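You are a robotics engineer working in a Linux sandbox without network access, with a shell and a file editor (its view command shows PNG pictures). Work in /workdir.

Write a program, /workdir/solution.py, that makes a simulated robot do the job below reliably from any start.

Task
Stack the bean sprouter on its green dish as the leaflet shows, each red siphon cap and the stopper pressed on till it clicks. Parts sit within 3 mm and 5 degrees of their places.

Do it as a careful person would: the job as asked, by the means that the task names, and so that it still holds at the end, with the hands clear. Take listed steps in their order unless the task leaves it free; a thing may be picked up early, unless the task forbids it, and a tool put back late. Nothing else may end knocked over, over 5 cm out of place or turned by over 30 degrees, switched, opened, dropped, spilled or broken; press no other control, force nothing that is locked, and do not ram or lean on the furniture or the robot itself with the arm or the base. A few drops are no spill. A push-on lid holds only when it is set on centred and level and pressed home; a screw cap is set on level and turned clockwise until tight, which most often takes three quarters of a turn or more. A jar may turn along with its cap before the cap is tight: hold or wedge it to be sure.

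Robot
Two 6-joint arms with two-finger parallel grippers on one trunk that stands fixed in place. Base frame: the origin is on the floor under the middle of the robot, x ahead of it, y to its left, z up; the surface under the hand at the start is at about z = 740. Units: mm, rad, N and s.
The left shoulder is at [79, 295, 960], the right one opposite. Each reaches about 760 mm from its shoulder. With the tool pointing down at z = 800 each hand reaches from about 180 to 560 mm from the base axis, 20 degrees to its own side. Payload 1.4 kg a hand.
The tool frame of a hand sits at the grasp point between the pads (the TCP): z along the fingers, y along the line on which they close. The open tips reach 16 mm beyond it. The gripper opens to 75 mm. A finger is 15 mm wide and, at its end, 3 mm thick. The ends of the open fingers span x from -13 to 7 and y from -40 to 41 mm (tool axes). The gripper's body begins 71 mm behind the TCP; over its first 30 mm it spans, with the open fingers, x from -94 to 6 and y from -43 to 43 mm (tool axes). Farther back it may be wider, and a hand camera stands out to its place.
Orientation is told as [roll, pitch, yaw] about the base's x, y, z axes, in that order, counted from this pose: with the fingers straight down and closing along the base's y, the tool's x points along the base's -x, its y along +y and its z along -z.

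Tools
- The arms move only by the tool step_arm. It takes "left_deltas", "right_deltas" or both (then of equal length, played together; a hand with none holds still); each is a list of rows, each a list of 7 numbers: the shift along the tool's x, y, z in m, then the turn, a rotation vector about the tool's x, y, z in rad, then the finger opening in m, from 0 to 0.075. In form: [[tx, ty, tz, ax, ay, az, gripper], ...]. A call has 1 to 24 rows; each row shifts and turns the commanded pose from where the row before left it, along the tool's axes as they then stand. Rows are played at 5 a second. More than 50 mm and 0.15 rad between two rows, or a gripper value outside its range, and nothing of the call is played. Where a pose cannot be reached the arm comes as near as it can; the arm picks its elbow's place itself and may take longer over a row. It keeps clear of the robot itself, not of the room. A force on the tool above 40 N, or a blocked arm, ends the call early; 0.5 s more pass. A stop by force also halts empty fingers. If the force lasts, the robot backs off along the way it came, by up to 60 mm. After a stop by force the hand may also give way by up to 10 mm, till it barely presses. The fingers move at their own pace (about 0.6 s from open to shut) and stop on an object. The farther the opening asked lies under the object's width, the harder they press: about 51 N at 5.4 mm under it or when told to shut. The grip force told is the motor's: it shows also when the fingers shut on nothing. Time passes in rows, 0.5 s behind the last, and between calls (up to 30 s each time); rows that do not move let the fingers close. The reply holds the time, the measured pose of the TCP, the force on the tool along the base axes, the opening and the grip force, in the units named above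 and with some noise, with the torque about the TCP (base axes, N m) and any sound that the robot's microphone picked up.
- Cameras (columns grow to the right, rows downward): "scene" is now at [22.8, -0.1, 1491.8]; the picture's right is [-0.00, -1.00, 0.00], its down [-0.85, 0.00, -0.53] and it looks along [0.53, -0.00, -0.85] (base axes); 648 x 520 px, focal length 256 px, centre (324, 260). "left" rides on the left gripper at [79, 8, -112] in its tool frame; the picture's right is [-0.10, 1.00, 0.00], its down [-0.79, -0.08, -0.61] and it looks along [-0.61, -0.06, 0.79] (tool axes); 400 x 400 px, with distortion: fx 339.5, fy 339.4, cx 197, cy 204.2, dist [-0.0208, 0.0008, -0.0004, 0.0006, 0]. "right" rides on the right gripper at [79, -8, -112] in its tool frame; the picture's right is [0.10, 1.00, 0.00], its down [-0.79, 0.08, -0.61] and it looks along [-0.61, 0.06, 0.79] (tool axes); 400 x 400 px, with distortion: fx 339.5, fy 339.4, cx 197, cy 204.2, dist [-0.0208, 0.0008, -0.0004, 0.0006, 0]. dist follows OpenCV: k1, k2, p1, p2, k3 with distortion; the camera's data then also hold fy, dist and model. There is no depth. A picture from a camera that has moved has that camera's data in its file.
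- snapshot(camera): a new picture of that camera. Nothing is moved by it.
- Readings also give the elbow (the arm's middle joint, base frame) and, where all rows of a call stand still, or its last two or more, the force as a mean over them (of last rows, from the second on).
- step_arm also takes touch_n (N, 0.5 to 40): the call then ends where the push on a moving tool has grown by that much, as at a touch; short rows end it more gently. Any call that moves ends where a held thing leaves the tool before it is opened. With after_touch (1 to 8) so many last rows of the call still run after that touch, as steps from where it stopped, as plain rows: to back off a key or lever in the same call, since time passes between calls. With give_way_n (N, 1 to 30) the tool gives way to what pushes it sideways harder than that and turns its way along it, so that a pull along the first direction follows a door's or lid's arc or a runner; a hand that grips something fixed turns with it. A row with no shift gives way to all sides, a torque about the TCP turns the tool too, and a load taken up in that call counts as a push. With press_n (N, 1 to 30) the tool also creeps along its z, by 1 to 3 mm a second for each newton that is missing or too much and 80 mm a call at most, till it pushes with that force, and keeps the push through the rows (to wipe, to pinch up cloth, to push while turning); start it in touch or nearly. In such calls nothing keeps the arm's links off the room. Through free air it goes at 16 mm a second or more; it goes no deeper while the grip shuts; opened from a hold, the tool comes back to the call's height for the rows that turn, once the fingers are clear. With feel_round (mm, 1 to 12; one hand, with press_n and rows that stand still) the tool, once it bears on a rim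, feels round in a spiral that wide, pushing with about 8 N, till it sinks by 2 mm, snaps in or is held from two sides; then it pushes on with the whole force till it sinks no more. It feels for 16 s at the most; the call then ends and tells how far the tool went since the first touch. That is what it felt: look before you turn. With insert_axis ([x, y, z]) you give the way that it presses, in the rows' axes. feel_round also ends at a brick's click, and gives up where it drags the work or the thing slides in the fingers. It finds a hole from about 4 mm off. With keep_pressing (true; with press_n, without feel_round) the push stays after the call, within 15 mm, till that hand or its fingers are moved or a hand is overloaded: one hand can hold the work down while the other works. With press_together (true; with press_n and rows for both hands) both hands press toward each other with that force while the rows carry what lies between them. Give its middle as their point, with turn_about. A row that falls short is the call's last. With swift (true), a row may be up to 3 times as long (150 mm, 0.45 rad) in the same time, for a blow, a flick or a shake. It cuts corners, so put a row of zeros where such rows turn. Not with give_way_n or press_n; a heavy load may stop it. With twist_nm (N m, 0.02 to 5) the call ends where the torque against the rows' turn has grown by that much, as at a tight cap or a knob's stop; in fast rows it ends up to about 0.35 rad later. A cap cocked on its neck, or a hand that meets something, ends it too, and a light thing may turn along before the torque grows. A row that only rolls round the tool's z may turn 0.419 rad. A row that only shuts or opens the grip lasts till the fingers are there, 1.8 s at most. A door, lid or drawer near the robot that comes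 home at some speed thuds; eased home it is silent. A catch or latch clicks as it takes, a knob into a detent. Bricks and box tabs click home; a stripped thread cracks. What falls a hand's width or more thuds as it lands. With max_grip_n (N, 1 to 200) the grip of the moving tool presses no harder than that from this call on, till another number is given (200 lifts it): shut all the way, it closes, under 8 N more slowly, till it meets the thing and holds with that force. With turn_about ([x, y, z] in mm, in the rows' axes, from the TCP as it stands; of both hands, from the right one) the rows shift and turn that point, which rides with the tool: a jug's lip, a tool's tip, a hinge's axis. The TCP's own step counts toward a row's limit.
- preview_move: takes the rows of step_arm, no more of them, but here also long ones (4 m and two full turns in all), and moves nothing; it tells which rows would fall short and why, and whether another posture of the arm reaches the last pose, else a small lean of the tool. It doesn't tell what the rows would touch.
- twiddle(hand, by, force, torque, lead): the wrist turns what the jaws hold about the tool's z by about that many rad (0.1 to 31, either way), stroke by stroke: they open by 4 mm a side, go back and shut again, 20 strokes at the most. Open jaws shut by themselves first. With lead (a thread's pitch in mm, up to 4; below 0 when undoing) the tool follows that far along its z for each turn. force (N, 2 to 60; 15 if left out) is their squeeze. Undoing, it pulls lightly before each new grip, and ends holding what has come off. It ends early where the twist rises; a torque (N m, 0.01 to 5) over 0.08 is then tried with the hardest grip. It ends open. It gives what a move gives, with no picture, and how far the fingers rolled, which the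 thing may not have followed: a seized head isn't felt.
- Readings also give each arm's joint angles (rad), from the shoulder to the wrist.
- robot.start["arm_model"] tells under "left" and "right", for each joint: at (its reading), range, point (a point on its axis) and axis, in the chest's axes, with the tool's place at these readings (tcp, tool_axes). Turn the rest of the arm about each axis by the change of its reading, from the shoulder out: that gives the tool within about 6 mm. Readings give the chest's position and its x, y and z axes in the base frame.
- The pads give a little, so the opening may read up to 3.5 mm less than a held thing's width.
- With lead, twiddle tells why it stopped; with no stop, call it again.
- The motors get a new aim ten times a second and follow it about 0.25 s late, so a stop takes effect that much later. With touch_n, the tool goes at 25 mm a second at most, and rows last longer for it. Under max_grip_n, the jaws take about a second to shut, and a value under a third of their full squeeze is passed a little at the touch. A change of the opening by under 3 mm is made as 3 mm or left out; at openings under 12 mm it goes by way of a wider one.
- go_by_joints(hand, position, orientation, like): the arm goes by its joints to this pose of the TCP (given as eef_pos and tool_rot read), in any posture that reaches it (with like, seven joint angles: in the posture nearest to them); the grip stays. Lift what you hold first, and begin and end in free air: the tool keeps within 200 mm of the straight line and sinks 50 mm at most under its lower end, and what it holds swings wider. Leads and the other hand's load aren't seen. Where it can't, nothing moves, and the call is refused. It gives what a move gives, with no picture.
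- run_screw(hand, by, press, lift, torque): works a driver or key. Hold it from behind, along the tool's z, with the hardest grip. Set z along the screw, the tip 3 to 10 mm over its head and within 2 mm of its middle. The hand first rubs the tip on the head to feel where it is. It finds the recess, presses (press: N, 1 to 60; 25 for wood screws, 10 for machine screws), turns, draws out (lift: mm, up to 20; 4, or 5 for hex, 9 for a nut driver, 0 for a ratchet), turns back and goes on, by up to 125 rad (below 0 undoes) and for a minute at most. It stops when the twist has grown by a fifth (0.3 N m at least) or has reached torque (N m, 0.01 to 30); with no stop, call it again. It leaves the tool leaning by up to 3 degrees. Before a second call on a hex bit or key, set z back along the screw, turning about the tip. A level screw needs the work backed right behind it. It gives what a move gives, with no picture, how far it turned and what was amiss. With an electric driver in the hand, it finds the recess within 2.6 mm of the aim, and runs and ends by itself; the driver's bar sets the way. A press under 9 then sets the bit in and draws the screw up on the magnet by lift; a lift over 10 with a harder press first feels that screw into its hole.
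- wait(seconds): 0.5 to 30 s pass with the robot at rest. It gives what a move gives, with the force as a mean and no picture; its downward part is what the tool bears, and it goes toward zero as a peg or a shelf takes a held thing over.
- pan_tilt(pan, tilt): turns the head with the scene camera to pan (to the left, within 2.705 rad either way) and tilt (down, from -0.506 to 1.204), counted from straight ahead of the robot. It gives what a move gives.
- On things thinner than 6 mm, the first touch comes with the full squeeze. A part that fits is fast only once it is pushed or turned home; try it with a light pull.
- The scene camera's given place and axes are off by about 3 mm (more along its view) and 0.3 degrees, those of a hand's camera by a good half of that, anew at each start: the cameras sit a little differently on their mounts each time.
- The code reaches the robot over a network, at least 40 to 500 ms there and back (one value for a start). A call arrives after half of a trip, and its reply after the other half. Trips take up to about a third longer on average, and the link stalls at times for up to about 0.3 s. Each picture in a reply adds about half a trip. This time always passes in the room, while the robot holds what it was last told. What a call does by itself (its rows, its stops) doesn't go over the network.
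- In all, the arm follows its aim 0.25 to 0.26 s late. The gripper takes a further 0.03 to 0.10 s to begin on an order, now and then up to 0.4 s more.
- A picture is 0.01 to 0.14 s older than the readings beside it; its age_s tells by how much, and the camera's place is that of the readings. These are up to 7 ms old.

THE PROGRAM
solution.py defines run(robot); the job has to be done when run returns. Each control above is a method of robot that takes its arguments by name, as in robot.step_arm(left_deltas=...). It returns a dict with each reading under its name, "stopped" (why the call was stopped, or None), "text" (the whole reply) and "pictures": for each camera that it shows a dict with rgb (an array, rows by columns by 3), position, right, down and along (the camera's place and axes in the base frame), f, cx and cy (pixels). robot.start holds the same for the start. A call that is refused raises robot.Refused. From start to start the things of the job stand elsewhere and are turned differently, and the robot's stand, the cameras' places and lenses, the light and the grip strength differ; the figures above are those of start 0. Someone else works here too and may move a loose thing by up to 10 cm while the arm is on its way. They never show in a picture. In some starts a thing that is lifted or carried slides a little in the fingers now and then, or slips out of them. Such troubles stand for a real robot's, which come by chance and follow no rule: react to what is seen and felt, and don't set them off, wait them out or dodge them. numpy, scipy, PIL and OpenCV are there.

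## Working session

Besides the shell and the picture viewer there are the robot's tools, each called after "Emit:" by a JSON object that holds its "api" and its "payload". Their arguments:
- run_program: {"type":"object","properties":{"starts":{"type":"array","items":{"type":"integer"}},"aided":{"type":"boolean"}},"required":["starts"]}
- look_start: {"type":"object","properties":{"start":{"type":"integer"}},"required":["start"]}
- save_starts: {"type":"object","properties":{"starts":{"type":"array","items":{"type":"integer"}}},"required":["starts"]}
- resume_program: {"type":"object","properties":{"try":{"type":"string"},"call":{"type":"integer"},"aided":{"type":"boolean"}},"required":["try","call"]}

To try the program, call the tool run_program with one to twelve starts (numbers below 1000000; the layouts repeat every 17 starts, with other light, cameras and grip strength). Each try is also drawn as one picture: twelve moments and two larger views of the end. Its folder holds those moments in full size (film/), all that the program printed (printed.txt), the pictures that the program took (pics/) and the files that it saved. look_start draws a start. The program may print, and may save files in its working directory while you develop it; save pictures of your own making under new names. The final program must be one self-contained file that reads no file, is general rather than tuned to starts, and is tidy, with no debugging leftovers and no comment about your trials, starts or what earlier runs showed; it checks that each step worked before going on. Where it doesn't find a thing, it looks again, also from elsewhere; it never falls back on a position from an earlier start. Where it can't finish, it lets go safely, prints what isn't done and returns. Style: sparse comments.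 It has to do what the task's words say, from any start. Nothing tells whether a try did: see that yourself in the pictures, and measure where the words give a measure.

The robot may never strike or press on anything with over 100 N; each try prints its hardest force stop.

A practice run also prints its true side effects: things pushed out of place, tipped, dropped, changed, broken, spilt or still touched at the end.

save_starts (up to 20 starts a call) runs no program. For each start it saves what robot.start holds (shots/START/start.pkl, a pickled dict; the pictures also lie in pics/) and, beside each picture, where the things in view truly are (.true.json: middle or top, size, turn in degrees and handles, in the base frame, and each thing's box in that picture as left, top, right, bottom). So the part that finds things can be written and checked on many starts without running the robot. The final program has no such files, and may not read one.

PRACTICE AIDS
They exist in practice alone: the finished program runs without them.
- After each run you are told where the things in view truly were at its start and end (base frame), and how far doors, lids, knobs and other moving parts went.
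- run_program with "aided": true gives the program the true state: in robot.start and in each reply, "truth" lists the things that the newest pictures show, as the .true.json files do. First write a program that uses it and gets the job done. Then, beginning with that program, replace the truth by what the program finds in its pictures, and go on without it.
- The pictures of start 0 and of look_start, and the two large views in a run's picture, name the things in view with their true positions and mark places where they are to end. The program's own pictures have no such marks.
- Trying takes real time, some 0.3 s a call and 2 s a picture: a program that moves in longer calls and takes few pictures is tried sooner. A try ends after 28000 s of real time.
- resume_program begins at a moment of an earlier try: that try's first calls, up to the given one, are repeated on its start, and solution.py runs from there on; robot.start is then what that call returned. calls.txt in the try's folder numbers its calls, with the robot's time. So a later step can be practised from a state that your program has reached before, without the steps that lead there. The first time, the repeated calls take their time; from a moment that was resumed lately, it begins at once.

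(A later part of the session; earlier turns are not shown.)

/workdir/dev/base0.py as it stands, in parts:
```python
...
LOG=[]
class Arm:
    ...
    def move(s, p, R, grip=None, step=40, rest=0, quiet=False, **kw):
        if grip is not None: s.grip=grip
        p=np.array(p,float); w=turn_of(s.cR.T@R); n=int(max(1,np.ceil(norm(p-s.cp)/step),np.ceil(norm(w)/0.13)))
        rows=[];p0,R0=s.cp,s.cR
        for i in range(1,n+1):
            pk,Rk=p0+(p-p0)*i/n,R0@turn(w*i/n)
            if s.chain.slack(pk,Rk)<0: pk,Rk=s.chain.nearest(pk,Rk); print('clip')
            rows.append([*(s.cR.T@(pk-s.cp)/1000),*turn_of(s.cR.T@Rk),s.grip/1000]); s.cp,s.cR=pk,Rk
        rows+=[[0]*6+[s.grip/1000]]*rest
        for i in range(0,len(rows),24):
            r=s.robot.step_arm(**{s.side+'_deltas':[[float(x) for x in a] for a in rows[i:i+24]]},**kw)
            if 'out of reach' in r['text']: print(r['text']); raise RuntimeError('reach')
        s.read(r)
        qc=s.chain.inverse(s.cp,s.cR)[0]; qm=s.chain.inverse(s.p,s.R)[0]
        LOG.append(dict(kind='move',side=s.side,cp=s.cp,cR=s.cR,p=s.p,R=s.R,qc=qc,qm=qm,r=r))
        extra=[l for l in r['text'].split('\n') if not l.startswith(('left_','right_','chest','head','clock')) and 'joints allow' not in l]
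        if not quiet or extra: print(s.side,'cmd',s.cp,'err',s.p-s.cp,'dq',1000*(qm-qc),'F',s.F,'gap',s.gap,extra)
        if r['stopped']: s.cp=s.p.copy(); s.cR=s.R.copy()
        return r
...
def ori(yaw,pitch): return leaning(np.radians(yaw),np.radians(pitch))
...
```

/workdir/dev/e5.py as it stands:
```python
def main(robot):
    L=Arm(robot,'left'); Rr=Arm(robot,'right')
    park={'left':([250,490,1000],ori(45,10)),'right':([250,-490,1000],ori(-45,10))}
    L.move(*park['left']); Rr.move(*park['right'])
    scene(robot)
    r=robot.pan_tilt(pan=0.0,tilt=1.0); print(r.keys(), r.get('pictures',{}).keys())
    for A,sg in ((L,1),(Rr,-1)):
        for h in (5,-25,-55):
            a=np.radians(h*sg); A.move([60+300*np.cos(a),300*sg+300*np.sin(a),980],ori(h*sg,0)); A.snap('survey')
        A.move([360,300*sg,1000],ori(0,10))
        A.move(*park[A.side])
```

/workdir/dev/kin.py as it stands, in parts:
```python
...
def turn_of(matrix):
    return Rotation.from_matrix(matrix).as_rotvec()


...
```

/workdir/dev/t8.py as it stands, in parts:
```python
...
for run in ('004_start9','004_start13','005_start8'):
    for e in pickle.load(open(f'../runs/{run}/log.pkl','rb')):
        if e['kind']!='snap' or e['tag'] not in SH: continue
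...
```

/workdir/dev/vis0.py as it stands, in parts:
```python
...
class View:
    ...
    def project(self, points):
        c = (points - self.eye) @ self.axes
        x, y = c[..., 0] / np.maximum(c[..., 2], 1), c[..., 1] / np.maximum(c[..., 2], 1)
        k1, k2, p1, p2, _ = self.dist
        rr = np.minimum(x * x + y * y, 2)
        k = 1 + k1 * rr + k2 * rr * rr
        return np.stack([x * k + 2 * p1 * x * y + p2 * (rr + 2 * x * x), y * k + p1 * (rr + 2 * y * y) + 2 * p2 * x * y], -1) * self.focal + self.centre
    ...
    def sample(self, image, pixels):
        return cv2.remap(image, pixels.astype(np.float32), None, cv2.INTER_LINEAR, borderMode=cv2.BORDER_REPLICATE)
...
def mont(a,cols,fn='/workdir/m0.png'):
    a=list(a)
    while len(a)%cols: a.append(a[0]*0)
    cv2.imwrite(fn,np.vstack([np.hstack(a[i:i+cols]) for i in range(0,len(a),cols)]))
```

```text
truly, at the start (base frame, mm): sprouter dish middle [489.0, 106.0, 760.0], turned -76.0 degrees; sprouting tray middle [323.0, 291.0, 762.0], turned 85.0 degrees; sprouting tray middle [553.0, 305.0, 762.0], turned 72.0 degrees; sprouting tray middle [546.0, -150.0, 762.0], turned 92.0 degrees; sprouter lid middle [354.0, -188.0, 753.0], turned -68.0 degrees; siphon cap middle [486.0, -4.0, 751.0], turned -173.0 degrees; siphon cap middle [412.0, -44.0, 751.0], turned 140.0 degrees; siphon cap middle [356.0, -23.0, 751.0], turned -114.0 degrees; sprouter stopper middle [276.0, -68.0, 752.0], turned 7.0 degrees; squeezer strainer middle [340.0, -350.0, 754.0], turned -90.0 degrees; squeezer cover middle [530.0, -360.0, 777.0], turned -90.0 degrees; lemon cone middle [310.0, -460.0, 765.0], turned -90.0 degrees; squeezer jug middle [430.0, -470.0, 774.0], turned -90.0 degrees
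truly, at the end (base frame, mm): sprouter dish middle [489.0, 106.0, 760.0], turned -76.0 degrees; sprouting tray middle [323.0, 291.0, 762.0], turned 85.0 degrees; sprouting tray middle [553.0, 305.0, 762.0], turned 72.0 degrees; sprouting tray middle [546.0, -150.0, 762.0], turned 92.0 degrees; sprouter lid middle [354.0, -188.0, 753.0], turned -68.0 degrees; siphon cap middle [486.0, -4.0, 751.0], turned -173.0 degrees; siphon cap middle [412.0, -44.0, 751.0], turned 140.0 degrees; siphon cap middle [356.0, -23.0, 751.0], turned -114.0 degrees; sprouter stopper middle [276.0, -68.0, 752.0], turned 7.0 degrees; lemon cone middle [310.0, -460.0, 765.0], turned -90.0 degrees; lime cone middle [310.0, -550.0, 757.0], turned -90.0 degrees; squeezer strainer middle [340.0, -350.0, 754.0], turned -90.0 degrees; squeezer jug middle [430.0, -470.0, 774.0], turned -90.0 degrees; squeezer cover middle [530.0, -360.0, 777.0], turned -90.0 degrees
left cmd [ 250.  490. 1000.] err [-1.7 -0.7 -0.3] dq [ 0.72 -5.12  6.3   0.33  4.2  -4.6 ] F [-1.5 -3.2 -1.5] gap 75.0 []
right cmd [ 250. -490. 1000.] err [-2.9  3.9  0.1] dq [  4.51 -16.75  16.14   2.14   3.19   1.1 ] F [-2.4  3.7 -2.8] gap 75.0 []
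dict_keys(['stopped', 'text', 'clock', 'left_eef_pos', 'left_tool_rot', 'left_contact_force', 'left_ft_torque', 'left_finger_gap', 'left_grasp_force', 'left_joint angles', 'left_elbow', 'right_eef_pos', 'right_tool_rot', 'right_contact_force', 'right_ft_torque', 'right_finger_gap', 'right_grasp_force', 'right_joint angles', 'right_elbow', 'chest position', 'chest axes', 'head pan, tilt', 'truth', 'pictures']) dict_keys([])
left cmd [358.86 326.15 980.  ] err [-1.46 -0.25  1.9 ] dq [ -0.25 -12.26   6.94  -1.68   0.03   4.49] F [-4.1 -0.2 -2.8] gap 75.0 []
left cmd [331.89 173.21 980.  ] err [-0.39  0.59 -0.7 ] dq [-1.1  -2.45  5.92 -3.47 -0.   -0.77] F [-5.3  2.4 -2.8] gap 75.0 []
left cmd [232.07  54.25 980.  ] err [-0.77  2.65 -0.7 ] dq [ -3.81 -14.16  20.17 -10.01  -2.01  -1.88] F [-3.8  5.8 -3.4] gap 75.0 []
left cmd [ 360.  300. 1000.] err [-3.7  1.4  0.3] dq [ -2.16 -10.83  10.92   3.43   2.95  -6.07] F [-5.4 -0.1 -2. ] gap 75.0 []
left cmd [ 250.  490. 1000.] err [-0.1 -3.6 -1.3] dq [10.05 -5.12 10.3   0.37  3.46  8.53] F [-2.9 -3.1 -3.6] gap 75.0 []
right cmd [ 358.86 -326.15  980.  ] err [-0.06 -3.05  3.1 ] dq [-10.6   -3.47  -8.7    7.18   0.02   3.13] F [-5.9 -0.3 -3.8] gap 75.0 []
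right cmd [ 331.89 -173.21  980.  ] err [-0.59 -3.49  1.5 ] dq [-11.78 -12.48   9.14  -1.66  -4.01  -1.45] F [-3.9 -2.  -1.3] gap 75.0 []
right cmd [232.07 -54.25 980.  ] err [-0.77 -2.45  1.  ] dq [ -3.86 -12.42  11.4   -1.98  -2.     1.07] F [-3.3 -4.4 -3. ] gap 75.0 []
right cmd [ 360. -300. 1000.] err [-2.3  0.2 -1.5] dq [ 3.2  -7.93 14.83 -5.4   3.   -5.72] F [-5.1 -0.8 -2.7] gap 75.0 []
right cmd [ 250. -490. 1000.] err [-1.2  3.3  0. ] dq [  8.45 -10.59  10.51   1.65   5.87   4.97] F [-0.3  1.9  0. ] gap 75.0 []

start 27: the program ran to its end; ended at 25 s after 20 calls; force stops 0; side effects: none; picture: runs/008_start27/film.png
truly, at the start (base frame, mm): sprouter dish middle [606.0, 71.0, 760.0], turned 157.0 degrees; sprouting tray middle [407.0, 368.0, 762.0], turned 171.0 degrees; sprouting tray middle [644.0, 333.0, 762.0], turned 136.0 degrees; sprouting tray middle [651.0, -122.0, 762.0], turned -107.0 degrees; sprouter lid middle [438.0, -135.0, 753.0], turned 82.0 degrees; siphon cap middle [522.0, 428.0, 751.0], turned -168.0 degrees; siphon cap middle [468.0, 108.0, 751.0], turned -65.0 degrees; siphon cap middle [424.0, 109.0, 751.0], turned 37.0 degrees; sprouter stopper middle [378.0, 19.0, 752.0], turned 142.0 degrees; squeezer strainer middle [440.0, -300.0, 754.0], turned -90.0 degrees; lemon cone middle [410.0, -410.0, 765.0], turned -90.0 degrees
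truly, at the end (base frame, mm): sprouter dish middle [606.0, 71.0, 760.0], turned 157.0 degrees; sprouting tray middle [407.0, 368.0, 762.0], turned 171.0 degrees; sprouting tray middle [644.0, 333.0, 762.0], turned 136.0 degrees; sprouting tray middle [651.0, -122.0, 762.0], turned -107.0 degrees; sprouter lid middle [438.0, -135.0, 753.0], turned 82.0 degrees; siphon cap middle [522.0, 428.0, 751.0], turned -168.0 degrees; siphon cap middle [468.0, 108.0, 751.0], turned -65.0 degrees; siphon cap middle [424.0, 109.0, 751.0], turned 37.0 degrees; sprouter stopper middle [378.0, 19.0, 752.0], turned 142.0 degrees; lemon cone middle [410.0, -410.0, 765.0], turned -90.0 degrees; lime cone middle [410.0, -500.0, 757.0], turned -90.0 degrees; squeezer strainer middle [440.0, -300.0, 754.0], turned -90.0 degrees; squeezer jug middle [530.0, -420.0, 774.0], turned -90.0 degrees
left cmd [ 250.  490. 1000.] err [-3.7 -1.5  0.3] dq [ -2.62 -12.4   11.09   2.83   4.65  -1.99] F [-2.8 -3.3 -3.3] gap 74.9 []
right cmd [ 250. -490. 1000.] err [-3.1  1.5  0.4] dq [ -2.67 -10.77   9.09   3.21   0.96  -5.98] F [-2.4  4.  -3.5] gap 74.9 []
dict_keys(['stopped', 'text', 'clock', 'left_eef_pos', 'left_tool_rot', 'left_contact_force', 'left_ft_torque', 'left_finger_gap', 'left_grasp_force', 'left_joint angles', 'left_elbow', 'right_eef_pos', 'right_tool_rot', 'right_contact_force', 'right_ft_torque', 'right_finger_gap', 'right_grasp_force', 'right_joint angles', 'right_elbow', 'chest position', 'chest axes', 'head pan, tilt', 'truth', 'pictures']) dict_keys([])
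left cmd [358.86 326.15 980.  ] err [-2.16 -1.95  0.4 ] dq [  4.73 -11.01  12.15  -3.11   2.03  15.46] F [-5.9 -0.6 -2.8] gap 74.9 []
left cmd [331.89 173.21 980.  ] err [ 1.41 -0.31  0.  ] dq [-2.76  0.84 -1.94 -3.9  -3.    0.57] F [ 2.3 -1.   1.3] gap 74.9 []
left cmd [232.07  54.25 980.  ] err [-2.77  1.55 -1.  ] dq [  2.84 -13.27  20.58  -9.32  -1.99   4.77] F [-0.3  2.5 -0.2] gap 74.9 []
left cmd [ 360.  300. 1000.] err [ 1.2  0.9 -0.5] dq [ 1.06  3.99 -2.48 -2.    6.31 -3.88] F [-6.5 -1.2 -4.6] gap 74.9 []
left cmd [ 250.  490. 1000.] err [-1.8 -0.7 -0.4] dq [ 0.37 -1.71  3.35  3.88  4.49 -2.98] F [-3.2 -3.7 -3.7] gap 74.9 []
right cmd [ 358.86 -326.15  980.  ] err [ 0.34 -1.05 -0.8 ] dq [-2.85 -0.25  3.15 -4.89  2.01  3.88] F [-6.1  1.  -3.8] gap 74.9 []
right cmd [ 331.89 -173.21  980.  ] err [-0.19  0.21 -0.3 ] dq [-0.26 -2.26  3.75 -3.49  0.02  8.07] F [-3.2 -1.4 -2.1] gap 74.9 []
right cmd [232.07 -54.25 980.  ] err [-2.27 -3.05 -2.2 ] dq [  0.81 -18.93  32.19 -17.24   2.02   4.74] F [-3.6 -6.3 -2.9] gap 74.9 []
right cmd [ 360. -300. 1000.] err [-1.2 -1.5 -1.2] dq [-2.35 -6.42 11.95 -7.03  2.36 -9.2 ] F [-0.3 -0.1  0.3] gap 74.9 []
right cmd [ 250. -490. 1000.] err [-0.9  1.9 -1.7] dq [ 4.46 -2.88  9.67 -1.26  3.18  1.05] F [-3.6  4.1 -3.3] gap 74.9 []

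start 28: the program ran to its end; ended at 27 s after 20 calls; force stops 0; side effects: none; picture: runs/008_start28/film.png
truly, at the start (base frame, mm): sprouter dish middle [577.0, -44.0, 760.0], turned 87.0 degrees; sprouting tray middle [423.0, 158.0, 762.0], turned -65.0 degrees; sprouting tray middle [617.0, 203.0, 762.0], turned 96.0 degrees; sprouting tray middle [642.0, -232.0, 762.0], turned 8.0 degrees; sprouter lid middle [383.0, -271.0, 753.0], turned -155.0 degrees; siphon cap middle [393.0, -58.0, 751.0], turned 103.0 degrees; siphon cap middle [319.0, -41.0, 751.0], turned -16.0 degrees; siphon cap middle [400.0, 22.0, 751.0], turned 48.0 degrees; sprouter stopper middle [533.0, -227.0, 752.0], turned -67.0 degrees; squeezer strainer middle [390.0, -450.0, 754.0], turned -90.0 degrees; lemon cone middle [360.0, -560.0, 765.0], turned -90.0 degrees; squeezer cover middle [580.0, -460.0, 777.0], turned -90.0 degrees; squeezer jug middle [480.0, -570.0, 774.0], turned -90.0 degrees
truly, at the end (base frame, mm): sprouter dish middle [577.0, -44.0, 760.0], turned 87.0 degrees; sprouting tray middle [423.0, 158.0, 762.0], turned -65.0 degrees; sprouting tray middle [617.0, 203.0, 762.0], turned 96.0 degrees; sprouting tray middle [642.0, -232.0, 762.0], turned 8.0 degrees; sprouter lid middle [383.0, -271.0, 753.0], turned -155.0 degrees; siphon cap middle [393.0, -58.0, 751.0], turned 103.0 degrees; siphon cap middle [319.0, -41.0, 751.0], turned -16.0 degrees; siphon cap middle [400.0, 22.0, 751.0], turned 48.0 degrees; sprouter stopper middle [533.0, -227.0, 752.0], turned -67.0 degrees; lemon cone middle [360.0, -560.0, 765.0], turned -90.0 degrees; squeezer strainer middle [390.0, -450.0, 754.0], turned -90.0 degrees; lime cone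 middle [360.0, -650.0, 757.0], turned -90.0 degrees; squeezer jug middle [480.0, -570.0, 774.0], turned -90.0 degrees; squeezer cover middle [580.0, -460.0, 777.0], turned -90.0 degrees
left cmd [ 250.  490. 1000.] err [-2.3 -1.8 -0.6] dq [ 1.72 -7.89 10.25  1.18  5.23  1.3 ] F [ 2.4 -0.1  1. ] gap 75.2 []
right cmd [ 250. -490. 1000.] err [-1.   1.1 -0.9] dq [ 3.38 -5.4   8.95 -3.01  5.   -0.02] F [-2.7  4.9 -3.8] gap 75.2 []
dict_keys(['stopped', 'text', 'clock', 'left_eef_pos', 'left_tool_rot', 'left_contact_force', 'left_ft_torque', 'left_finger_gap', 'left_grasp_force', 'left_joint angles', 'left_elbow', 'right_eef_pos', 'right_tool_rot', 'right_contact_force', 'right_ft_torque', 'right_finger_gap', 'right_grasp_force', 'right_joint angles', 'right_elbow', 'chest position', 'chest axes', 'head pan, tilt', 'truth', 'pictures']) dict_keys([])
left cmd [358.86 326.15 980.  ] err [-1.46  1.15 -0.1 ] dq [ -2.39 -10.08  12.44  -7.36   4.01   2.35] F [-3.9  0.1 -2.1] gap 75.2 []
left cmd [331.89 173.21 980.  ] err [-0.49  1.59 -0.5 ] dq [-3.75 -1.61  4.58  0.03  0.01 -2.42] F [-6.3  3.1 -3.5] gap 75.2 []
left cmd [232.07  54.25 980.  ] err [ 0.63  1.35 -0.2 ] dq [-6.19 -1.05  2.49  0.57 -3.99 -2.26] F [-2.5  3.6 -2.1] gap 75.2 []
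left cmd [ 360.  300. 1000.] err [-2.2 -1.1 -0.7] dq [ 5.26 -9.13 12.97 -4.3   3.39  2.22] F [-6.9  0.2 -4.6] gap 75.2 []
left cmd [ 250.  490. 1000.] err [-1.  -1.2  0.5] dq [ 2.98 -6.17  4.14  1.56  4.1   0.58] F [-3.8 -4.4 -4.7] gap 75.2 []
right cmd [ 358.86 -326.15  980.  ] err [-0.26 -0.45 -0.3 ] dq [-1.77 -3.73  5.45 -4.71  2.03  8.96] F [-5.6  0.5 -3.2] gap 75.2 []
right cmd [ 331.89 -173.21  980.  ] err [ 0.71 -0.09  0.1 ] dq [-2.96 -2.34  1.75 -4.41 -3.    0.37] F [1.8 0.2 0.3] gap 75.2 []
right cmd [232.07 -54.25 980.  ] err [-0.07 -0.35  0.4 ] dq [-1.36 -7.88  7.32 -6.44 -2.01 -1.43] F [-0.6 -0.7 -2.2] gap 75.2 []
right cmd [ 360. -300. 1000.] err [-2.  -0.1  0. ] dq [ 3.55 -6.26  7.02  0.78  7.09  0.54] F [-4.8  0.6 -1.2] gap 75.2 []
right cmd [ 250. -490. 1000.] err [-0.4  2.  -1. ] dq [ 5.26 -1.59  5.61  1.52  2.65  3.81] F [-2.6  2.4 -2.6] gap 75.2 []
```

```bash
cd /workdir/dev; sed -i "s/if not quiet or extra: print/if extra: print/" base0.py; sed -i "s/; print(r.keys.*//" e5.py; cat >> e5.py <<'EOF'
    if abs(robot.start['truth'][0]['centre'][0]-481)<3 or 1:
        A=L; A.move([400,300,950],ori(0,10)); out=[]
        for pitch in (-40,-20,0,10,20,30,40):
            for z in (760,840,920,1000):
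                R=ori(0,pitch); p0,R0=A.cp,A.cR; rows=[]
                for rad in range(340,100,-20):
                    p=np.array([60.+rad,300,z]); rows.append([float(x) for x in [*(R0.T@(p-p0)/1000),*turn_of(R0.T@R),.04]]); p0,R0=p,R
                r=robot.preview_move(left_deltas=rows); out.append((pitch,z,r))
        LOG.append(dict(kind='preview',out=out))
EOF
(cat kin.py; tail -n +2 vis0.py; cat base0.py e5.py) > ../solution.py
```

```text
(no output)
```

Emit:
{"api": "run_program", "payload": {"starts": [29,30,31,32,33], "aided": true}}

```text
start 29: the program ran to its end; ended at 38 s after 49 calls; force stops 0; side effects: none; picture: runs/009_start29/film.png
truly, at the start (base frame, mm): sprouter dish middle [625.0, 6.0, 760.0], turned -6.0 degrees; sprouting tray middle [455.0, 205.0, 762.0], turned -137.0 degrees; sprouting tray middle [670.0, 194.0, 762.0], turned 77.0 degrees; sprouting tray middle [662.0, -285.0, 762.0], turned -43.0 degrees; sprouter lid middle [462.0, -306.0, 753.0], turned -17.0 degrees; siphon cap middle [467.0, -192.0, 751.0], turned -169.0 degrees; siphon cap middle [403.0, -137.0, 751.0], turned 124.0 degrees; siphon cap middle [510.0, -117.0, 751.0], turned 154.0 degrees; sprouter stopper middle [469.0, 40.0, 752.0], turned 61.0 degrees; lemon cone middle [410.0, -560.0, 765.0], turned -90.0 degrees; squeezer strainer middle [440.0, -450.0, 754.0], turned -90.0 degrees; lime cone middle [410.0, -650.0, 757.0], turned -90.0 degrees; squeezer jug middle [530.0, -570.0, 774.0], turned -90.0 degrees; squeezer cover middle [630.0, -460.0, 777.0], turned -90.0 degrees
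truly, at the end (base frame, mm): sprouter dish middle [625.0, 6.0, 760.0], turned -6.0 degrees; sprouting tray middle [455.0, 205.0, 762.0], turned -137.0 degrees; sprouting tray middle [670.0, 194.0, 762.0], turned 77.0 degrees; sprouting tray middle [662.0, -285.0, 762.0], turned -43.0 degrees; sprouter lid middle [462.0, -306.0, 753.0], turned -17.0 degrees; siphon cap middle [467.0, -192.0, 751.0], turned -169.0 degrees; siphon cap middle [403.0, -137.0, 751.0], turned 124.0 degrees; siphon cap middle [510.0, -117.0, 751.0], turned 154.0 degrees; sprouter stopper middle [469.0, 40.0, 752.0], turned 61.0 degrees; lemon cone middle [410.0, -560.0, 765.0], turned -90.0 degrees; squeezer strainer middle [440.0, -450.0, 754.0], turned -90.0 degrees; lime cone middle [410.0, -650.0, 757.0], turned -90.0 degrees; squeezer jug middle [530.0, -570.0, 774.0], turned -90.0 degrees; squeezer cover middle [630.0, -460.0, 777.0], turned -90.0 degrees

start 30: the program ran to its end; ended at 47 s after 49 calls; force stops 0; side effects: none; picture: runs/009_start30/film.png
truly, at the start (base frame, mm): sprouter dish middle [481.0, 45.0, 760.0], turned -91.0 degrees; sprouting tray middle [375.0, 243.0, 762.0], turned -87.0 degrees; sprouting tray middle [563.0, 257.0, 762.0], turned -71.0 degrees; sprouting tray middle [574.0, -180.0, 762.0], turned -177.0 degrees; sprouter lid middle [368.0, -157.0, 753.0], turned -161.0 degrees; siphon cap middle [268.0, 27.0, 751.0], turned 149.0 degrees; siphon cap middle [619.0, 96.0, 751.0], turned -31.0 degrees; siphon cap middle [316.0, 139.0, 751.0], turned 77.0 degrees; sprouter stopper middle [586.0, -18.0, 752.0], turned 117.0 degrees; squeezer strainer middle [340.0, -350.0, 754.0], turned -90.0 degrees; squeezer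 cover middle [530.0, -360.0, 777.0], turned -90.0 degrees; lemon cone middle [310.0, -460.0, 765.0], turned -90.0 degrees; squeezer jug middle [430.0, -470.0, 774.0], turned -90.0 degrees
truly, at the end (base frame, mm): sprouter dish middle [481.0, 45.0, 760.0], turned -91.0 degrees; sprouting tray middle [375.0, 243.0, 762.0], turned -87.0 degrees; sprouting tray middle [563.0, 257.0, 762.0], turned -71.0 degrees; sprouting tray middle [574.0, -180.0, 762.0], turned -177.0 degrees; sprouter lid middle [368.0, -157.0, 753.0], turned -161.0 degrees; siphon cap middle [268.0, 27.0, 751.0], turned 149.0 degrees; siphon cap middle [619.0, 96.0, 751.0], turned -31.0 degrees; siphon cap middle [316.0, 139.0, 751.0], turned 77.0 degrees; sprouter stopper middle [586.0, -18.0, 752.0], turned 117.0 degrees; lemon cone middle [310.0, -460.0, 765.0], turned -90.0 degrees; lime cone middle [310.0, -550.0, 757.0], turned -90.0 degrees; squeezer jug middle [430.0, -470.0, 774.0], turned -90.0 degrees; squeezer strainer middle [340.0, -350.0, 754.0], turned -90.0 degrees; squeezer cover middle [530.0, -360.0, 777.0], turned -90.0 degrees

start 31: the program ran to its end; ended at 31 s after 49 calls; force stops 0; side effects: none; picture: runs/009_start31/film.png
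truly, at the start (base frame, mm): sprouter dish middle [510.0, 20.0, 760.0], turned -90.0 degrees; sprouting tray middle [376.0, 226.0, 762.0], turned -88.0 degrees; sprouting tray middle [570.0, 205.0, 762.0], turned -90.0 degrees; sprouting tray middle [626.0, -164.0, 762.0], turned 111.0 degrees; sprouter lid middle [383.0, -254.0, 753.0], turned 174.0 degrees; siphon cap middle [588.0, 326.0, 751.0], turned -147.0 degrees; siphon cap middle [409.0, 66.0, 751.0], turned 120.0 degrees; siphon cap middle [665.0, 63.0, 751.0], turned -84.0 degrees; sprouter stopper middle [409.0, -63.0, 752.0], turned 47.0 degrees; squeezer strainer middle [390.0, -400.0, 754.0], turned -90.0 degrees; lemon cone middle [360.0, -510.0, 765.0], turned -90.0 degrees; squeezer cover middle [580.0, -410.0, 777.0], turned -90.0 degrees
truly, at the end (base frame, mm): sprouter dish middle [510.0, 20.0, 760.0], turned -90.0 degrees; sprouting tray middle [376.0, 226.0, 762.0], turned -88.0 degrees; sprouting tray middle [570.0, 205.0, 762.0], turned -90.0 degrees; sprouting tray middle [626.0, -164.0, 762.0], turned 111.0 degrees; sprouter lid middle [383.0, -254.0, 753.0], turned 174.0 degrees; siphon cap middle [588.0, 326.0, 751.0], turned -147.0 degrees; siphon cap middle [409.0, 66.0, 751.0], turned 120.0 degrees; siphon cap middle [665.0, 63.0, 751.0], turned -84.0 degrees; sprouter stopper middle [409.0, -63.0, 752.0], turned 47.0 degrees; lemon cone middle [360.0, -510.0, 765.0], turned -90.0 degrees; lime cone middle [360.0, -600.0, 757.0], turned -90.0 degrees; squeezer strainer middle [390.0, -400.0, 754.0], turned -90.0 degrees; squeezer jug middle [480.0, -520.0, 774.0], turned -90.0 degrees; squeezer cover middle [580.0, -410.0, 777.0], turned -90.0 degrees

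start 32: the program ran to its end; ended at 36 s after 49 calls; force stops 0; side effects: none; picture: runs/009_start32/film.png
truly, at the start (base frame, mm): sprouter dish middle [541.0, -96.0, 760.0], turned -176.0 degrees; sprouting tray middle [438.0, 152.0, 762.0], turned 179.0 degrees; sprouting tray middle [621.0, 137.0, 762.0], turned 96.0 degrees; sprouting tray middle [658.0, -318.0, 762.0], turned -60.0 degrees; sprouter lid middle [452.0, -349.0, 753.0], turned 102.0 degrees; siphon cap middle [405.0, -171.0, 751.0], turned 78.0 degrees; siphon cap middle [403.0, 4.0, 751.0], turned -105.0 degrees; siphon cap middle [490.0, 41.0, 751.0], turned -60.0 degrees; sprouter stopper middle [435.0, -72.0, 752.0], turned -93.0 degrees; lemon cone middle [410.0, -610.0, 765.0], turned -90.0 degrees; squeezer strainer middle [440.0, -500.0, 754.0], turned -90.0 degrees; lime cone middle [410.0, -700.0, 757.0], turned -90.0 degrees; squeezer jug middle [530.0, -620.0, 774.0], turned -90.0 degrees; squeezer cover middle [630.0, -510.0, 777.0], turned -90.0 degrees
truly, at the end (base frame, mm): sprouter dish middle [541.0, -96.0, 760.0], turned -176.0 degrees; sprouting tray middle [438.0, 152.0, 762.0], turned 179.0 degrees; sprouting tray middle [621.0, 137.0, 762.0], turned 96.0 degrees; sprouting tray middle [658.0, -318.0, 762.0], turned -60.0 degrees; sprouter lid middle [452.0, -349.0, 753.0], turned 102.0 degrees; siphon cap middle [405.0, -171.0, 751.0], turned 78.0 degrees; siphon cap middle [403.0, 4.0, 751.0], turned -105.0 degrees; siphon cap middle [490.0, 41.0, 751.0], turned -60.0 degrees; sprouter stopper middle [435.0, -72.0, 752.0], turned -93.0 degrees; lemon cone middle [410.0, -610.0, 765.0], turned -90.0 degrees; squeezer strainer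 middle [440.0, -500.0, 754.0], turned -90.0 degrees; lime cone middle [410.0, -700.0, 757.0], turned -90.0 degrees; squeezer jug middle [530.0, -620.0, 774.0], turned -90.0 degrees; squeezer cover middle [630.0, -510.0, 777.0], turned -90.0 degrees

start 33: the program ran to its end; ended at 46 s after 49 calls; force stops 0; side effects: none; picture: runs/009_start33/film.png
truly, at the start (base frame, mm): sprouter dish middle [517.0, 22.0, 760.0], turned -91.0 degrees; sprouting tray middle [375.0, 214.0, 762.0], turned -41.0 degrees; sprouting tray middle [627.0, 220.0, 762.0], turned -29.0 degrees; sprouting tray middle [616.0, -273.0, 762.0], turned -169.0 degrees; sprouter lid middle [409.0, -223.0, 753.0], turned 175.0 degrees; siphon cap middle [556.0, -148.0, 751.0], turned 48.0 degrees; siphon cap middle [392.0, -2.0, 751.0], turned -144.0 degrees; siphon cap middle [604.0, -99.0, 751.0], turned 70.0 degrees; sprouter stopper middle [501.0, 144.0, 752.0], turned 105.0 degrees; squeezer strainer middle [390.0, -400.0, 754.0], turned -90.0 degrees; lemon cone middle [360.0, -510.0, 765.0], turned -90.0 degrees; squeezer cover middle [580.0, -410.0, 777.0], turned -90.0 degrees
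truly, at the end (base frame, mm): sprouter dish middle [517.0, 22.0, 760.0], turned -91.0 degrees; sprouting tray middle [375.0, 214.0, 762.0], turned -41.0 degrees; sprouting tray middle [627.0, 220.0, 762.0], turned -29.0 degrees; sprouting tray middle [616.0, -273.0, 762.0], turned -169.0 degrees; sprouter lid middle [409.0, -223.0, 753.0], turned 175.0 degrees; siphon cap middle [556.0, -148.0, 751.0], turned 48.0 degrees; siphon cap middle [392.0, -2.0, 751.0], turned -144.0 degrees; siphon cap middle [604.0, -99.0, 751.0], turned 70.0 degrees; sprouter stopper middle [501.0, 144.0, 752.0], turned 105.0 degrees; lemon cone middle [360.0, -510.0, 765.0], turned -90.0 degrees; lime cone middle [360.0, -600.0, 757.0], turned -90.0 degrees; squeezer strainer middle [390.0, -400.0, 754.0], turned -90.0 degrees; squeezer jug middle [480.0, -520.0, 774.0], turned -90.0 degrees; squeezer cover middle [580.0, -410.0, 777.0], turned -90.0 degrees
```

```bash
cd /workdir; python3 -c "
import pickle
L=pickle.load(open('runs/009_start29/log.pkl','rb'))
o=L[-1]['out']
print(o[0][2].keys())
for p,z,r in o: print(p,z,r['text'][:260].replace('\n',' | '))
"; python3 - <<'EOF'
import cv2,glob,numpy as np,pickle,sys
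sys.path.insert(0,'/workdir/dev')
from vis0 import *
ims=[]
for d in sorted(glob.glob('/workdir/runs/00[89]*')):
    e=[e for e in pickle.load(open(d+'/log.pkl','rb')) if e['kind']=='scene'][0]; v=View(e['pic'])
    X,Y=np.meshgrid(np.arange(850,170,-2.5),np.arange(560,-700,-2.5),indexing='ij')
    im=v.sample(v.rgb,v.project(np.dstack([X,Y,0*X+740])))[...,::-1].copy(); cv2.putText(im,d[-2:],(4,14),0,.5,(0,255,255)); ims.append(im)
mont(ims,3)
EOF
```

```text
dict_keys(['stopped', 'text', 'left hand would fall short', 'truth', 'pictures'])
-40 760 left hand would fall short: row 1, 2 (row 1: joint 4 at its end (1 is at the shoulder); short by 30.0 mm and 0.14 rad; another posture of the arm reaches the last pose)
-40 840 left hand would fall short: row 1, 2, 3, 4 (row 1: joint 4 at its end (1 is at the shoulder); short by 37.0 mm and 0.297 rad; another posture of the arm reaches the last pose)
-40 920 left hand would fall short: row 1, 2, 3, 4, 5, 6, 7, 8, 9 (row 1: joint 4 at its end (1 is at the shoulder); short by 14.0 mm and 0.471 rad; another posture of the arm reaches the last pose)
-40 1000 left hand would fall short: row 1, 2, 3, 4, 5, 6, 7, 8, 9, 10, 11, 12 (row 1: joint 4 at its end (1 is at the shoulder); short by 33.0 mm and 0.576 rad; no clear posture reaches the last pose from here)
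-20 760 every row is in reach
-20 840 left hand would fall short: row 12 (row 12: the arm would meet the robot's body; short by 5.0 mm and 0.0 rad; no clear posture reaches the last pose from here; it does with the tool turned by [-0.244, 0.0, 0.087] rad about the base axes)
-20 920 left hand would fall short: row 1, 2 (row 1: joint 4 at its end (1 is at the shoulder); short by 5.0 mm and 0.087 rad; another posture of the arm reaches the last pose)
-20 1000 left hand would fall short: row 1, 2, 3, 4, 5, 6, 7, 8, 9, 10, 11, 12 (row 1: joint 4 at its end (1 is at the shoulder); short by 24.0 mm and 0.262 rad; no clear posture reaches the last pose from here; it does with the tool turned by [0.0, -0.262, 0.0] rad ab
0 760 left hand would fall short: row 11, 12 (row 11: the arm would meet the robot's body; short by 6.0 mm and 0.0 rad; no clear posture reaches the last pose from here; it does with the tool turned by [-0.192, 0.192, 0.0] rad about the base axes)
0 840 left hand would fall short: row 10, 11, 12 (row 10: the arm would meet the robot's body; short by 9.0 mm and 0.0 rad; no clear posture reaches the last pose from here; it does with the tool turned by [-0.524, 0.0, 0.0] rad about the base axes)
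0 920 left hand would fall short: row 12 (row 12: the arm would meet the robot's body; short by 14.0 mm and 0.0 rad; no clear posture reaches the last pose from here; it does with the tool turned by [-0.192, 0.192, 0.0] rad about the base axes)
0 1000 every row is in reach
10 760 left hand would fall short: row 8, 9, 10, 11, 12 (row 8: the arm would meet the robot's body; short by 22.0 mm and 0.0 rad; no clear posture reaches the last pose from here; it does with the tool turned by [-0.367, 0.367, -0.07] rad about the base axes)
10 840 left hand would fall short: row 9, 10, 11, 12 (row 9: the arm would meet the robot's body; short by 9.0 mm and 0.0 rad; no clear posture reaches the last pose from here; it does with the tool turned by [-0.524, 0.0, -0.087] rad about the base axes)
10 920 left hand would fall short: row 10, 11, 12 (row 10: the arm would meet the robot's body; short by 5.0 mm and 0.0 rad; no clear posture reaches the last pose from here; it does with the tool turned by [0.0, 0.262, 0.0] rad about the base axes)
10 1000 every row is in reach
20 760 left hand would fall short: row 7, 8, 9, 10, 11, 12 (row 7: the arm would meet the robot's body; short by 23.0 mm and 0.0 rad; no clear posture reaches the last pose from here)
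20 840 left hand would fall short: row 9, 10, 11, 12 (row 9: the arm would meet the robot's body; short by 14.0 mm and 0.0 rad; no clear posture reaches the last pose from here)
20 920 left hand would fall short: row 9, 10, 11, 12 (row 9: the arm would meet the robot's body; short by 10.0 mm and 0.0 rad; no clear posture reaches the last pose from here; it does with the tool turned by [-0.349, 0.367, -0.122] rad about the base axes)
20 1000 every row is in reach
30 760 left hand would fall short: row 6, 7, 8, 9, 10, 11, 12 (row 6: the arm would meet the robot's body; short by 13.0 mm and 0.0 rad; no clear posture reaches the last pose from here)
30 840 left hand would fall short: row 9, 10, 11, 12 (row 9: the arm would meet the robot's body; short by 13.0 mm and 0.0 rad; no clear posture reaches the last pose from here)
30 920 left hand would fall short: row 8, 9, 10, 11, 12 (row 8: the arm would meet the robot's body; short by 15.0 mm and 0.0 rad; no clear posture reaches the last pose from here)
30 1000 every row is in reach
40 760 left hand would fall short: row 6, 7, 8, 9, 10, 11, 12 (row 6: the arm would meet the robot's body; short by 20.0 mm and 0.0 rad; no clear posture reaches the last pose from here)
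40 840 left hand would fall short: row 9, 10, 11, 12 (row 9: the arm would meet the robot's body; short by 20.0 mm and 0.0 rad; no clear posture reaches the last pose from here)
40 920 left hand would fall short: row 7, 8, 9, 10, 11, 12 (row 7: the arm would meet the robot's body; short by 8.0 mm and 0.0 rad; no clear posture reaches the last pose from here)
40 1000 left hand would fall short: row 12 (row 12: the arm would meet the robot's body; short by 21.0 mm and 0.0 rad; no clear posture reaches the last pose from here; it does with the tool turned by [-0.209, 0.0, -0.175] rad about the base axes)
```

View /workdir/m0.png

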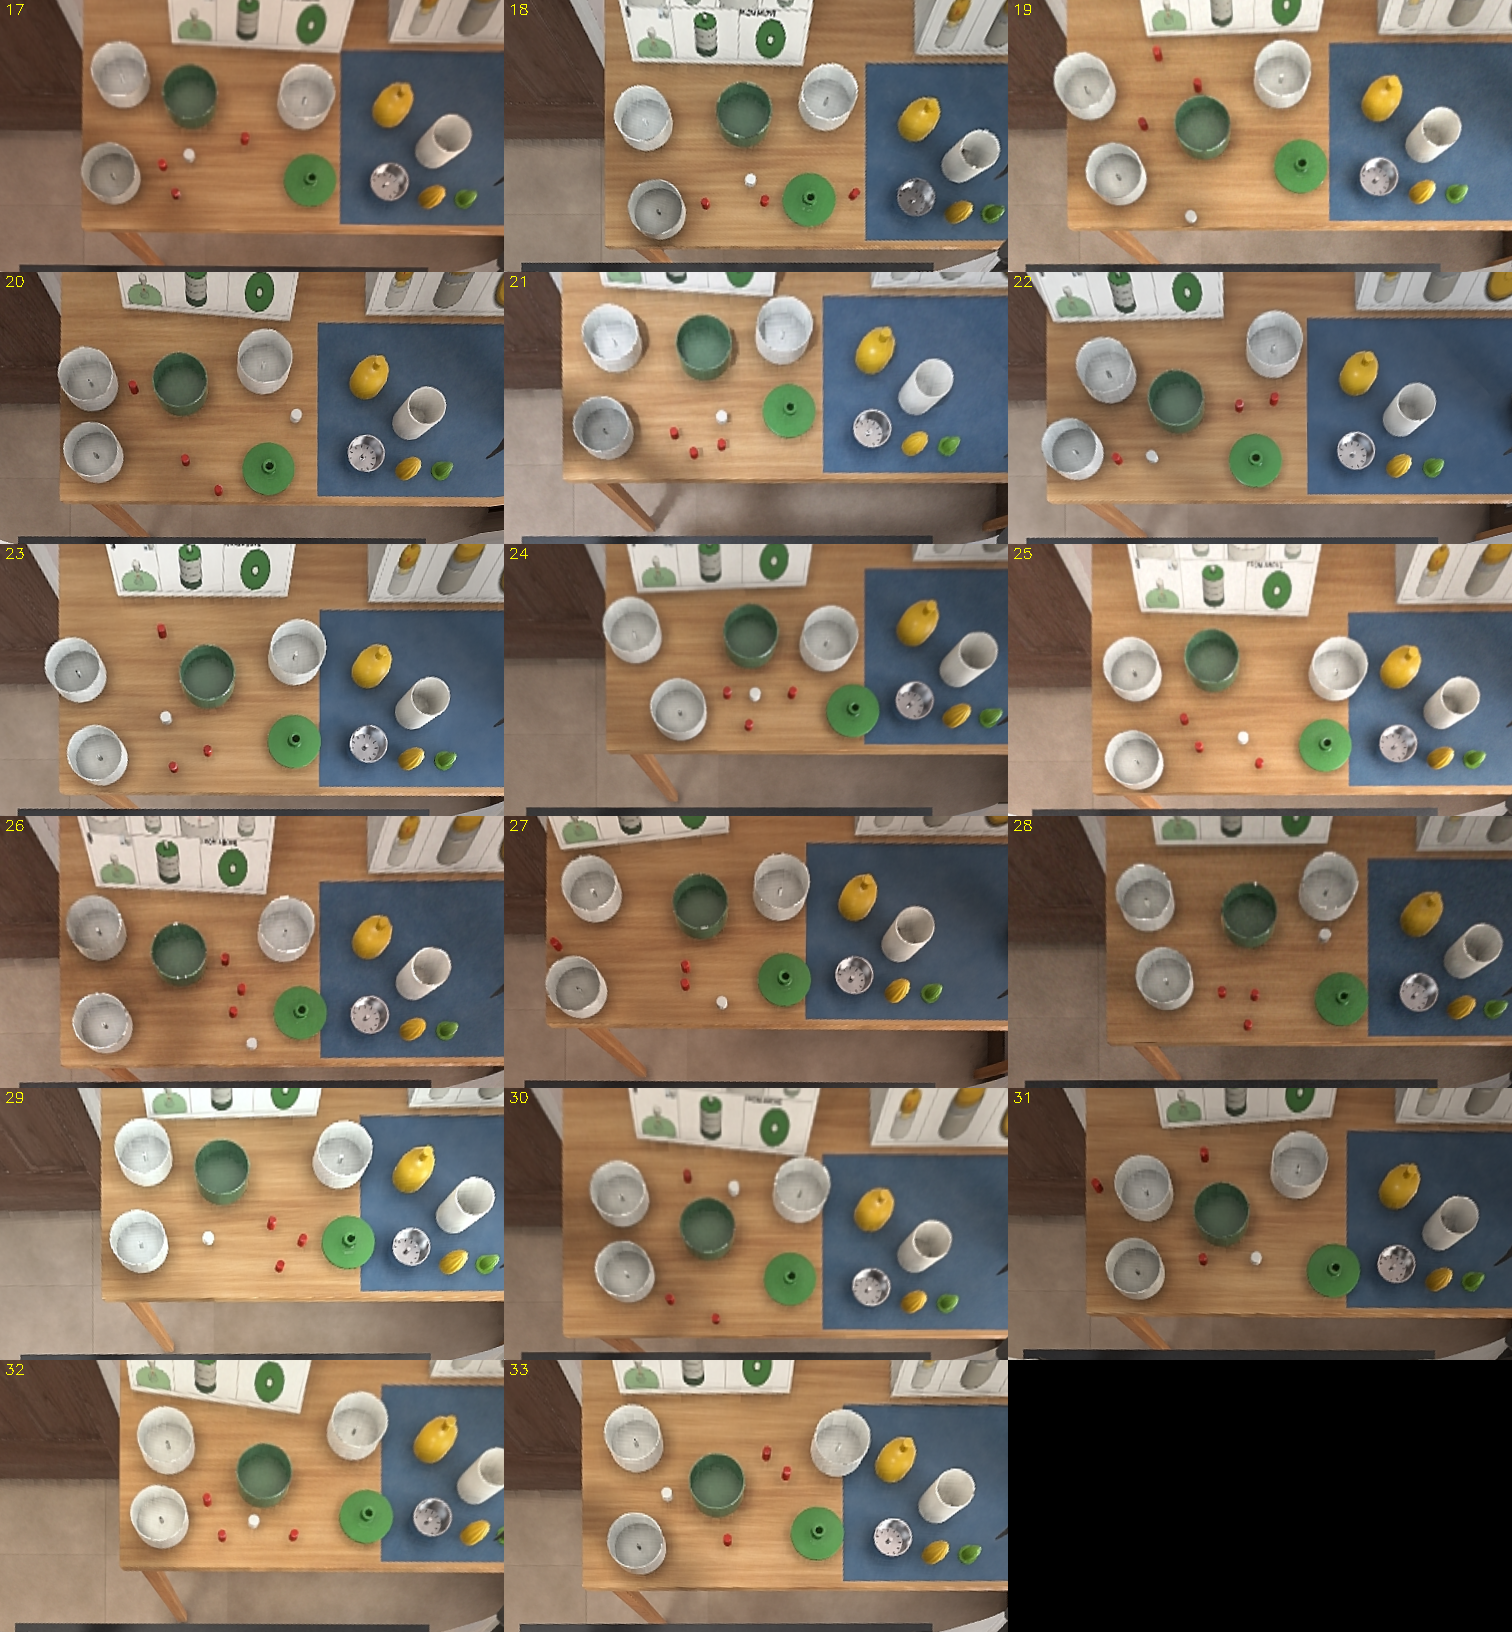

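```bash
cd /workdir/dev; cat > t9.py <<'EOF'
import cv2,glob,numpy as np,pickle,sys,json
from vis0 import *
np.set_printoptions(suppress=True,precision=2,linewidth=200)
from collections import defaultdict
S=defaultdict(list)
def feats(c):
    r,g,b=c.T.astype(float); s=r+g+b+1
    return np.c_[(r-2*g+b)/s,(g-r)/s,(r-b)/s,(g-b)/s,s/3]
items=[]
for d in sorted(glob.glob('/workdir/runs/00[89]*')):
    for e in pickle.load(open(d+'/log.pkl','rb')):
        if e['kind'] in('scene',): items.append((e['pic'],e['truth']))
        if e['kind'] in('snap',): items.append((e['pic'],e['truth']))
for i in range(17):
    s=pickle.load(open(f'../shots/{i}/start.pkl','rb'))
    for c in ('scene','left','right'): items.append((s['pictures'][c],json.load(open(glob.glob(f'../shots/{i}/pics/*{c}*.true.json')[0]))['things']))
for pic,T in items:
    rgb=pic['rgb']; k='scene' if rgb.shape[1]>400 else 'hand'
    for t in T:
        if 'box' not in t: continue
        l,tp,r,b=t['box']
        if k=='hand' and (l<3 or r>397 or tp<3 or b>200): continue
        if min(r-l,b-tp)<(5 if t['size'][0]<50 else 28): continue
        w,h=r-l,b-tp; c=rgb[tp+h//4:b-h//4,l+w//4:r-w//4].reshape(-1,3)
        S[t['name'],k].append(np.median(feats(c),0))
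        if t['name']=='siphon cap':
            c=rgb[max(0,tp-h):b+h,max(0,l-w):r+w].reshape(-1,3); S['wood',k].append(np.median(feats(c),0))
for k in sorted(S):
    a=np.array(S[k]); print(k,len(a),a.min(0),np.median(a,0),a.max(0))
EOF
python3 t9.py
```

```text
('bean sprouter leaflet', 'scene') 1 [ -0.01  -0.01   0.02   0.02 209.  ] [ -0.01  -0.01   0.02   0.02 209.  ] [ -0.01  -0.01   0.02   0.02 209.  ]
('lemon cone', 'hand') 1 [ -0.22  -0.02   0.27   0.25 197.  ] [ -0.22  -0.02   0.27   0.25 197.  ] [ -0.22  -0.02   0.27   0.25 197.  ]
('lemon cone', 'scene') 11 [-0.19 -0.14  0.31  0.2  69.33] [ -0.16  -0.11   0.4    0.28 100.17] [ -0.1   -0.1    0.43   0.3  135.67]
('lime cone', 'hand') 2 [-0.44  0.12  0.16  0.31 82.83] [ -0.44   0.13   0.18   0.31 103.33] [ -0.43   0.14   0.19   0.31 123.83]
('lime cone', 'scene') 1 [-0.45  0.14  0.17  0.31 86.67] [-0.45  0.14  0.17  0.31 86.67] [-0.45  0.14  0.17  0.31 86.67]
('siphon cap', 'hand') 35 [ 0.35 -0.47  0.4   0.01 70.  ] [ 0.4  -0.42  0.45  0.03 96.  ] [  0.44  -0.38   0.51   0.03 120.83]
('siphon cap', 'scene') 48 [ 0.27 -0.49  0.3   0.01 41.  ] [ 0.36 -0.4   0.44  0.04 84.17] [  0.45  -0.28   0.54   0.06 131.67]
('sprouter dish', 'scene') 17 [-0.13  0.02 -0.03  0.03 66.67] [-0.11  0.05  0.01  0.06 83.  ] [ -0.08   0.07   0.07   0.09 109.67]
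('sprouter lid', 'hand') 7 [-0.42  0.18  0.01  0.2  82.67] [-0.4   0.19  0.02  0.21 96.67] [ -0.38   0.2    0.04   0.23 111.33]
('sprouter lid', 'scene') 17 [-0.4   0.09 -0.02  0.09 56.33] [-0.38  0.17  0.02  0.21 87.17] [ -0.19   0.2    0.09   0.23 124.33]
('sprouter stopper', 'hand') 14 [ -0.01  -0.02  -0.04  -0.02 159.67] [ -0.    -0.     0.01   0.01 204.33] [  0.     0.02   0.04   0.02 255.33]
('sprouter stopper', 'scene') 16 [ -0.02  -0.03  -0.02  -0.01 150.17] [ -0.    -0.     0.01   0.01 203.83] [  0.01   0.01   0.06   0.02 254.  ]
('sprouting tray', 'hand') 4 [ -0.02  -0.01  -0.03  -0.02 178.67] [ -0.     0.     0.01   0.01 206.83] [  0.     0.02   0.01   0.01 217.67]
('sprouting tray', 'scene') 34 [-0.02 -0.05 -0.05 -0.03 48.  ] [ -0.01  -0.     0.01   0.01 164.08] [  0.02   0.02   0.08   0.03 227.  ]
('squeezer cover', 'scene') 4 [ -0.17  -0.18   0.34   0.26 104.67] [ -0.14  -0.12   0.39   0.26 131.33] [ -0.08  -0.08   0.45   0.27 143.33]
('squeezer jug', 'scene') 5 [ -0.02  -0.03   0.01   0.01 124.67] [ -0.01  -0.01   0.03   0.02 146.83] [ -0.01   0.     0.07   0.04 162.67]
('squeezer strainer', 'hand') 1 [  0.01  -0.03   0.05   0.02 207.5 ] [  0.01  -0.03   0.05   0.02 207.5 ] [  0.01  -0.03   0.05   0.02 207.5 ]
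('squeezer strainer', 'scene') 17 [ 0.   -0.07 -0.03 -0.03 87.33] [  0.01  -0.02   0.02   0.   146.  ] [  0.04   0.     0.1    0.03 173.33]
('wood', 'hand') 35 [-0.01 -0.12  0.17  0.08 96.  ] [  0.01  -0.11   0.21   0.1  130.33] [  0.03  -0.09   0.24   0.11 170.67]
('wood', 'scene') 48 [-0.01 -0.17  0.17  0.07 75.33] [  0.01  -0.11   0.21   0.1  120.  ] [  0.05  -0.08   0.28   0.12 172.  ]
```

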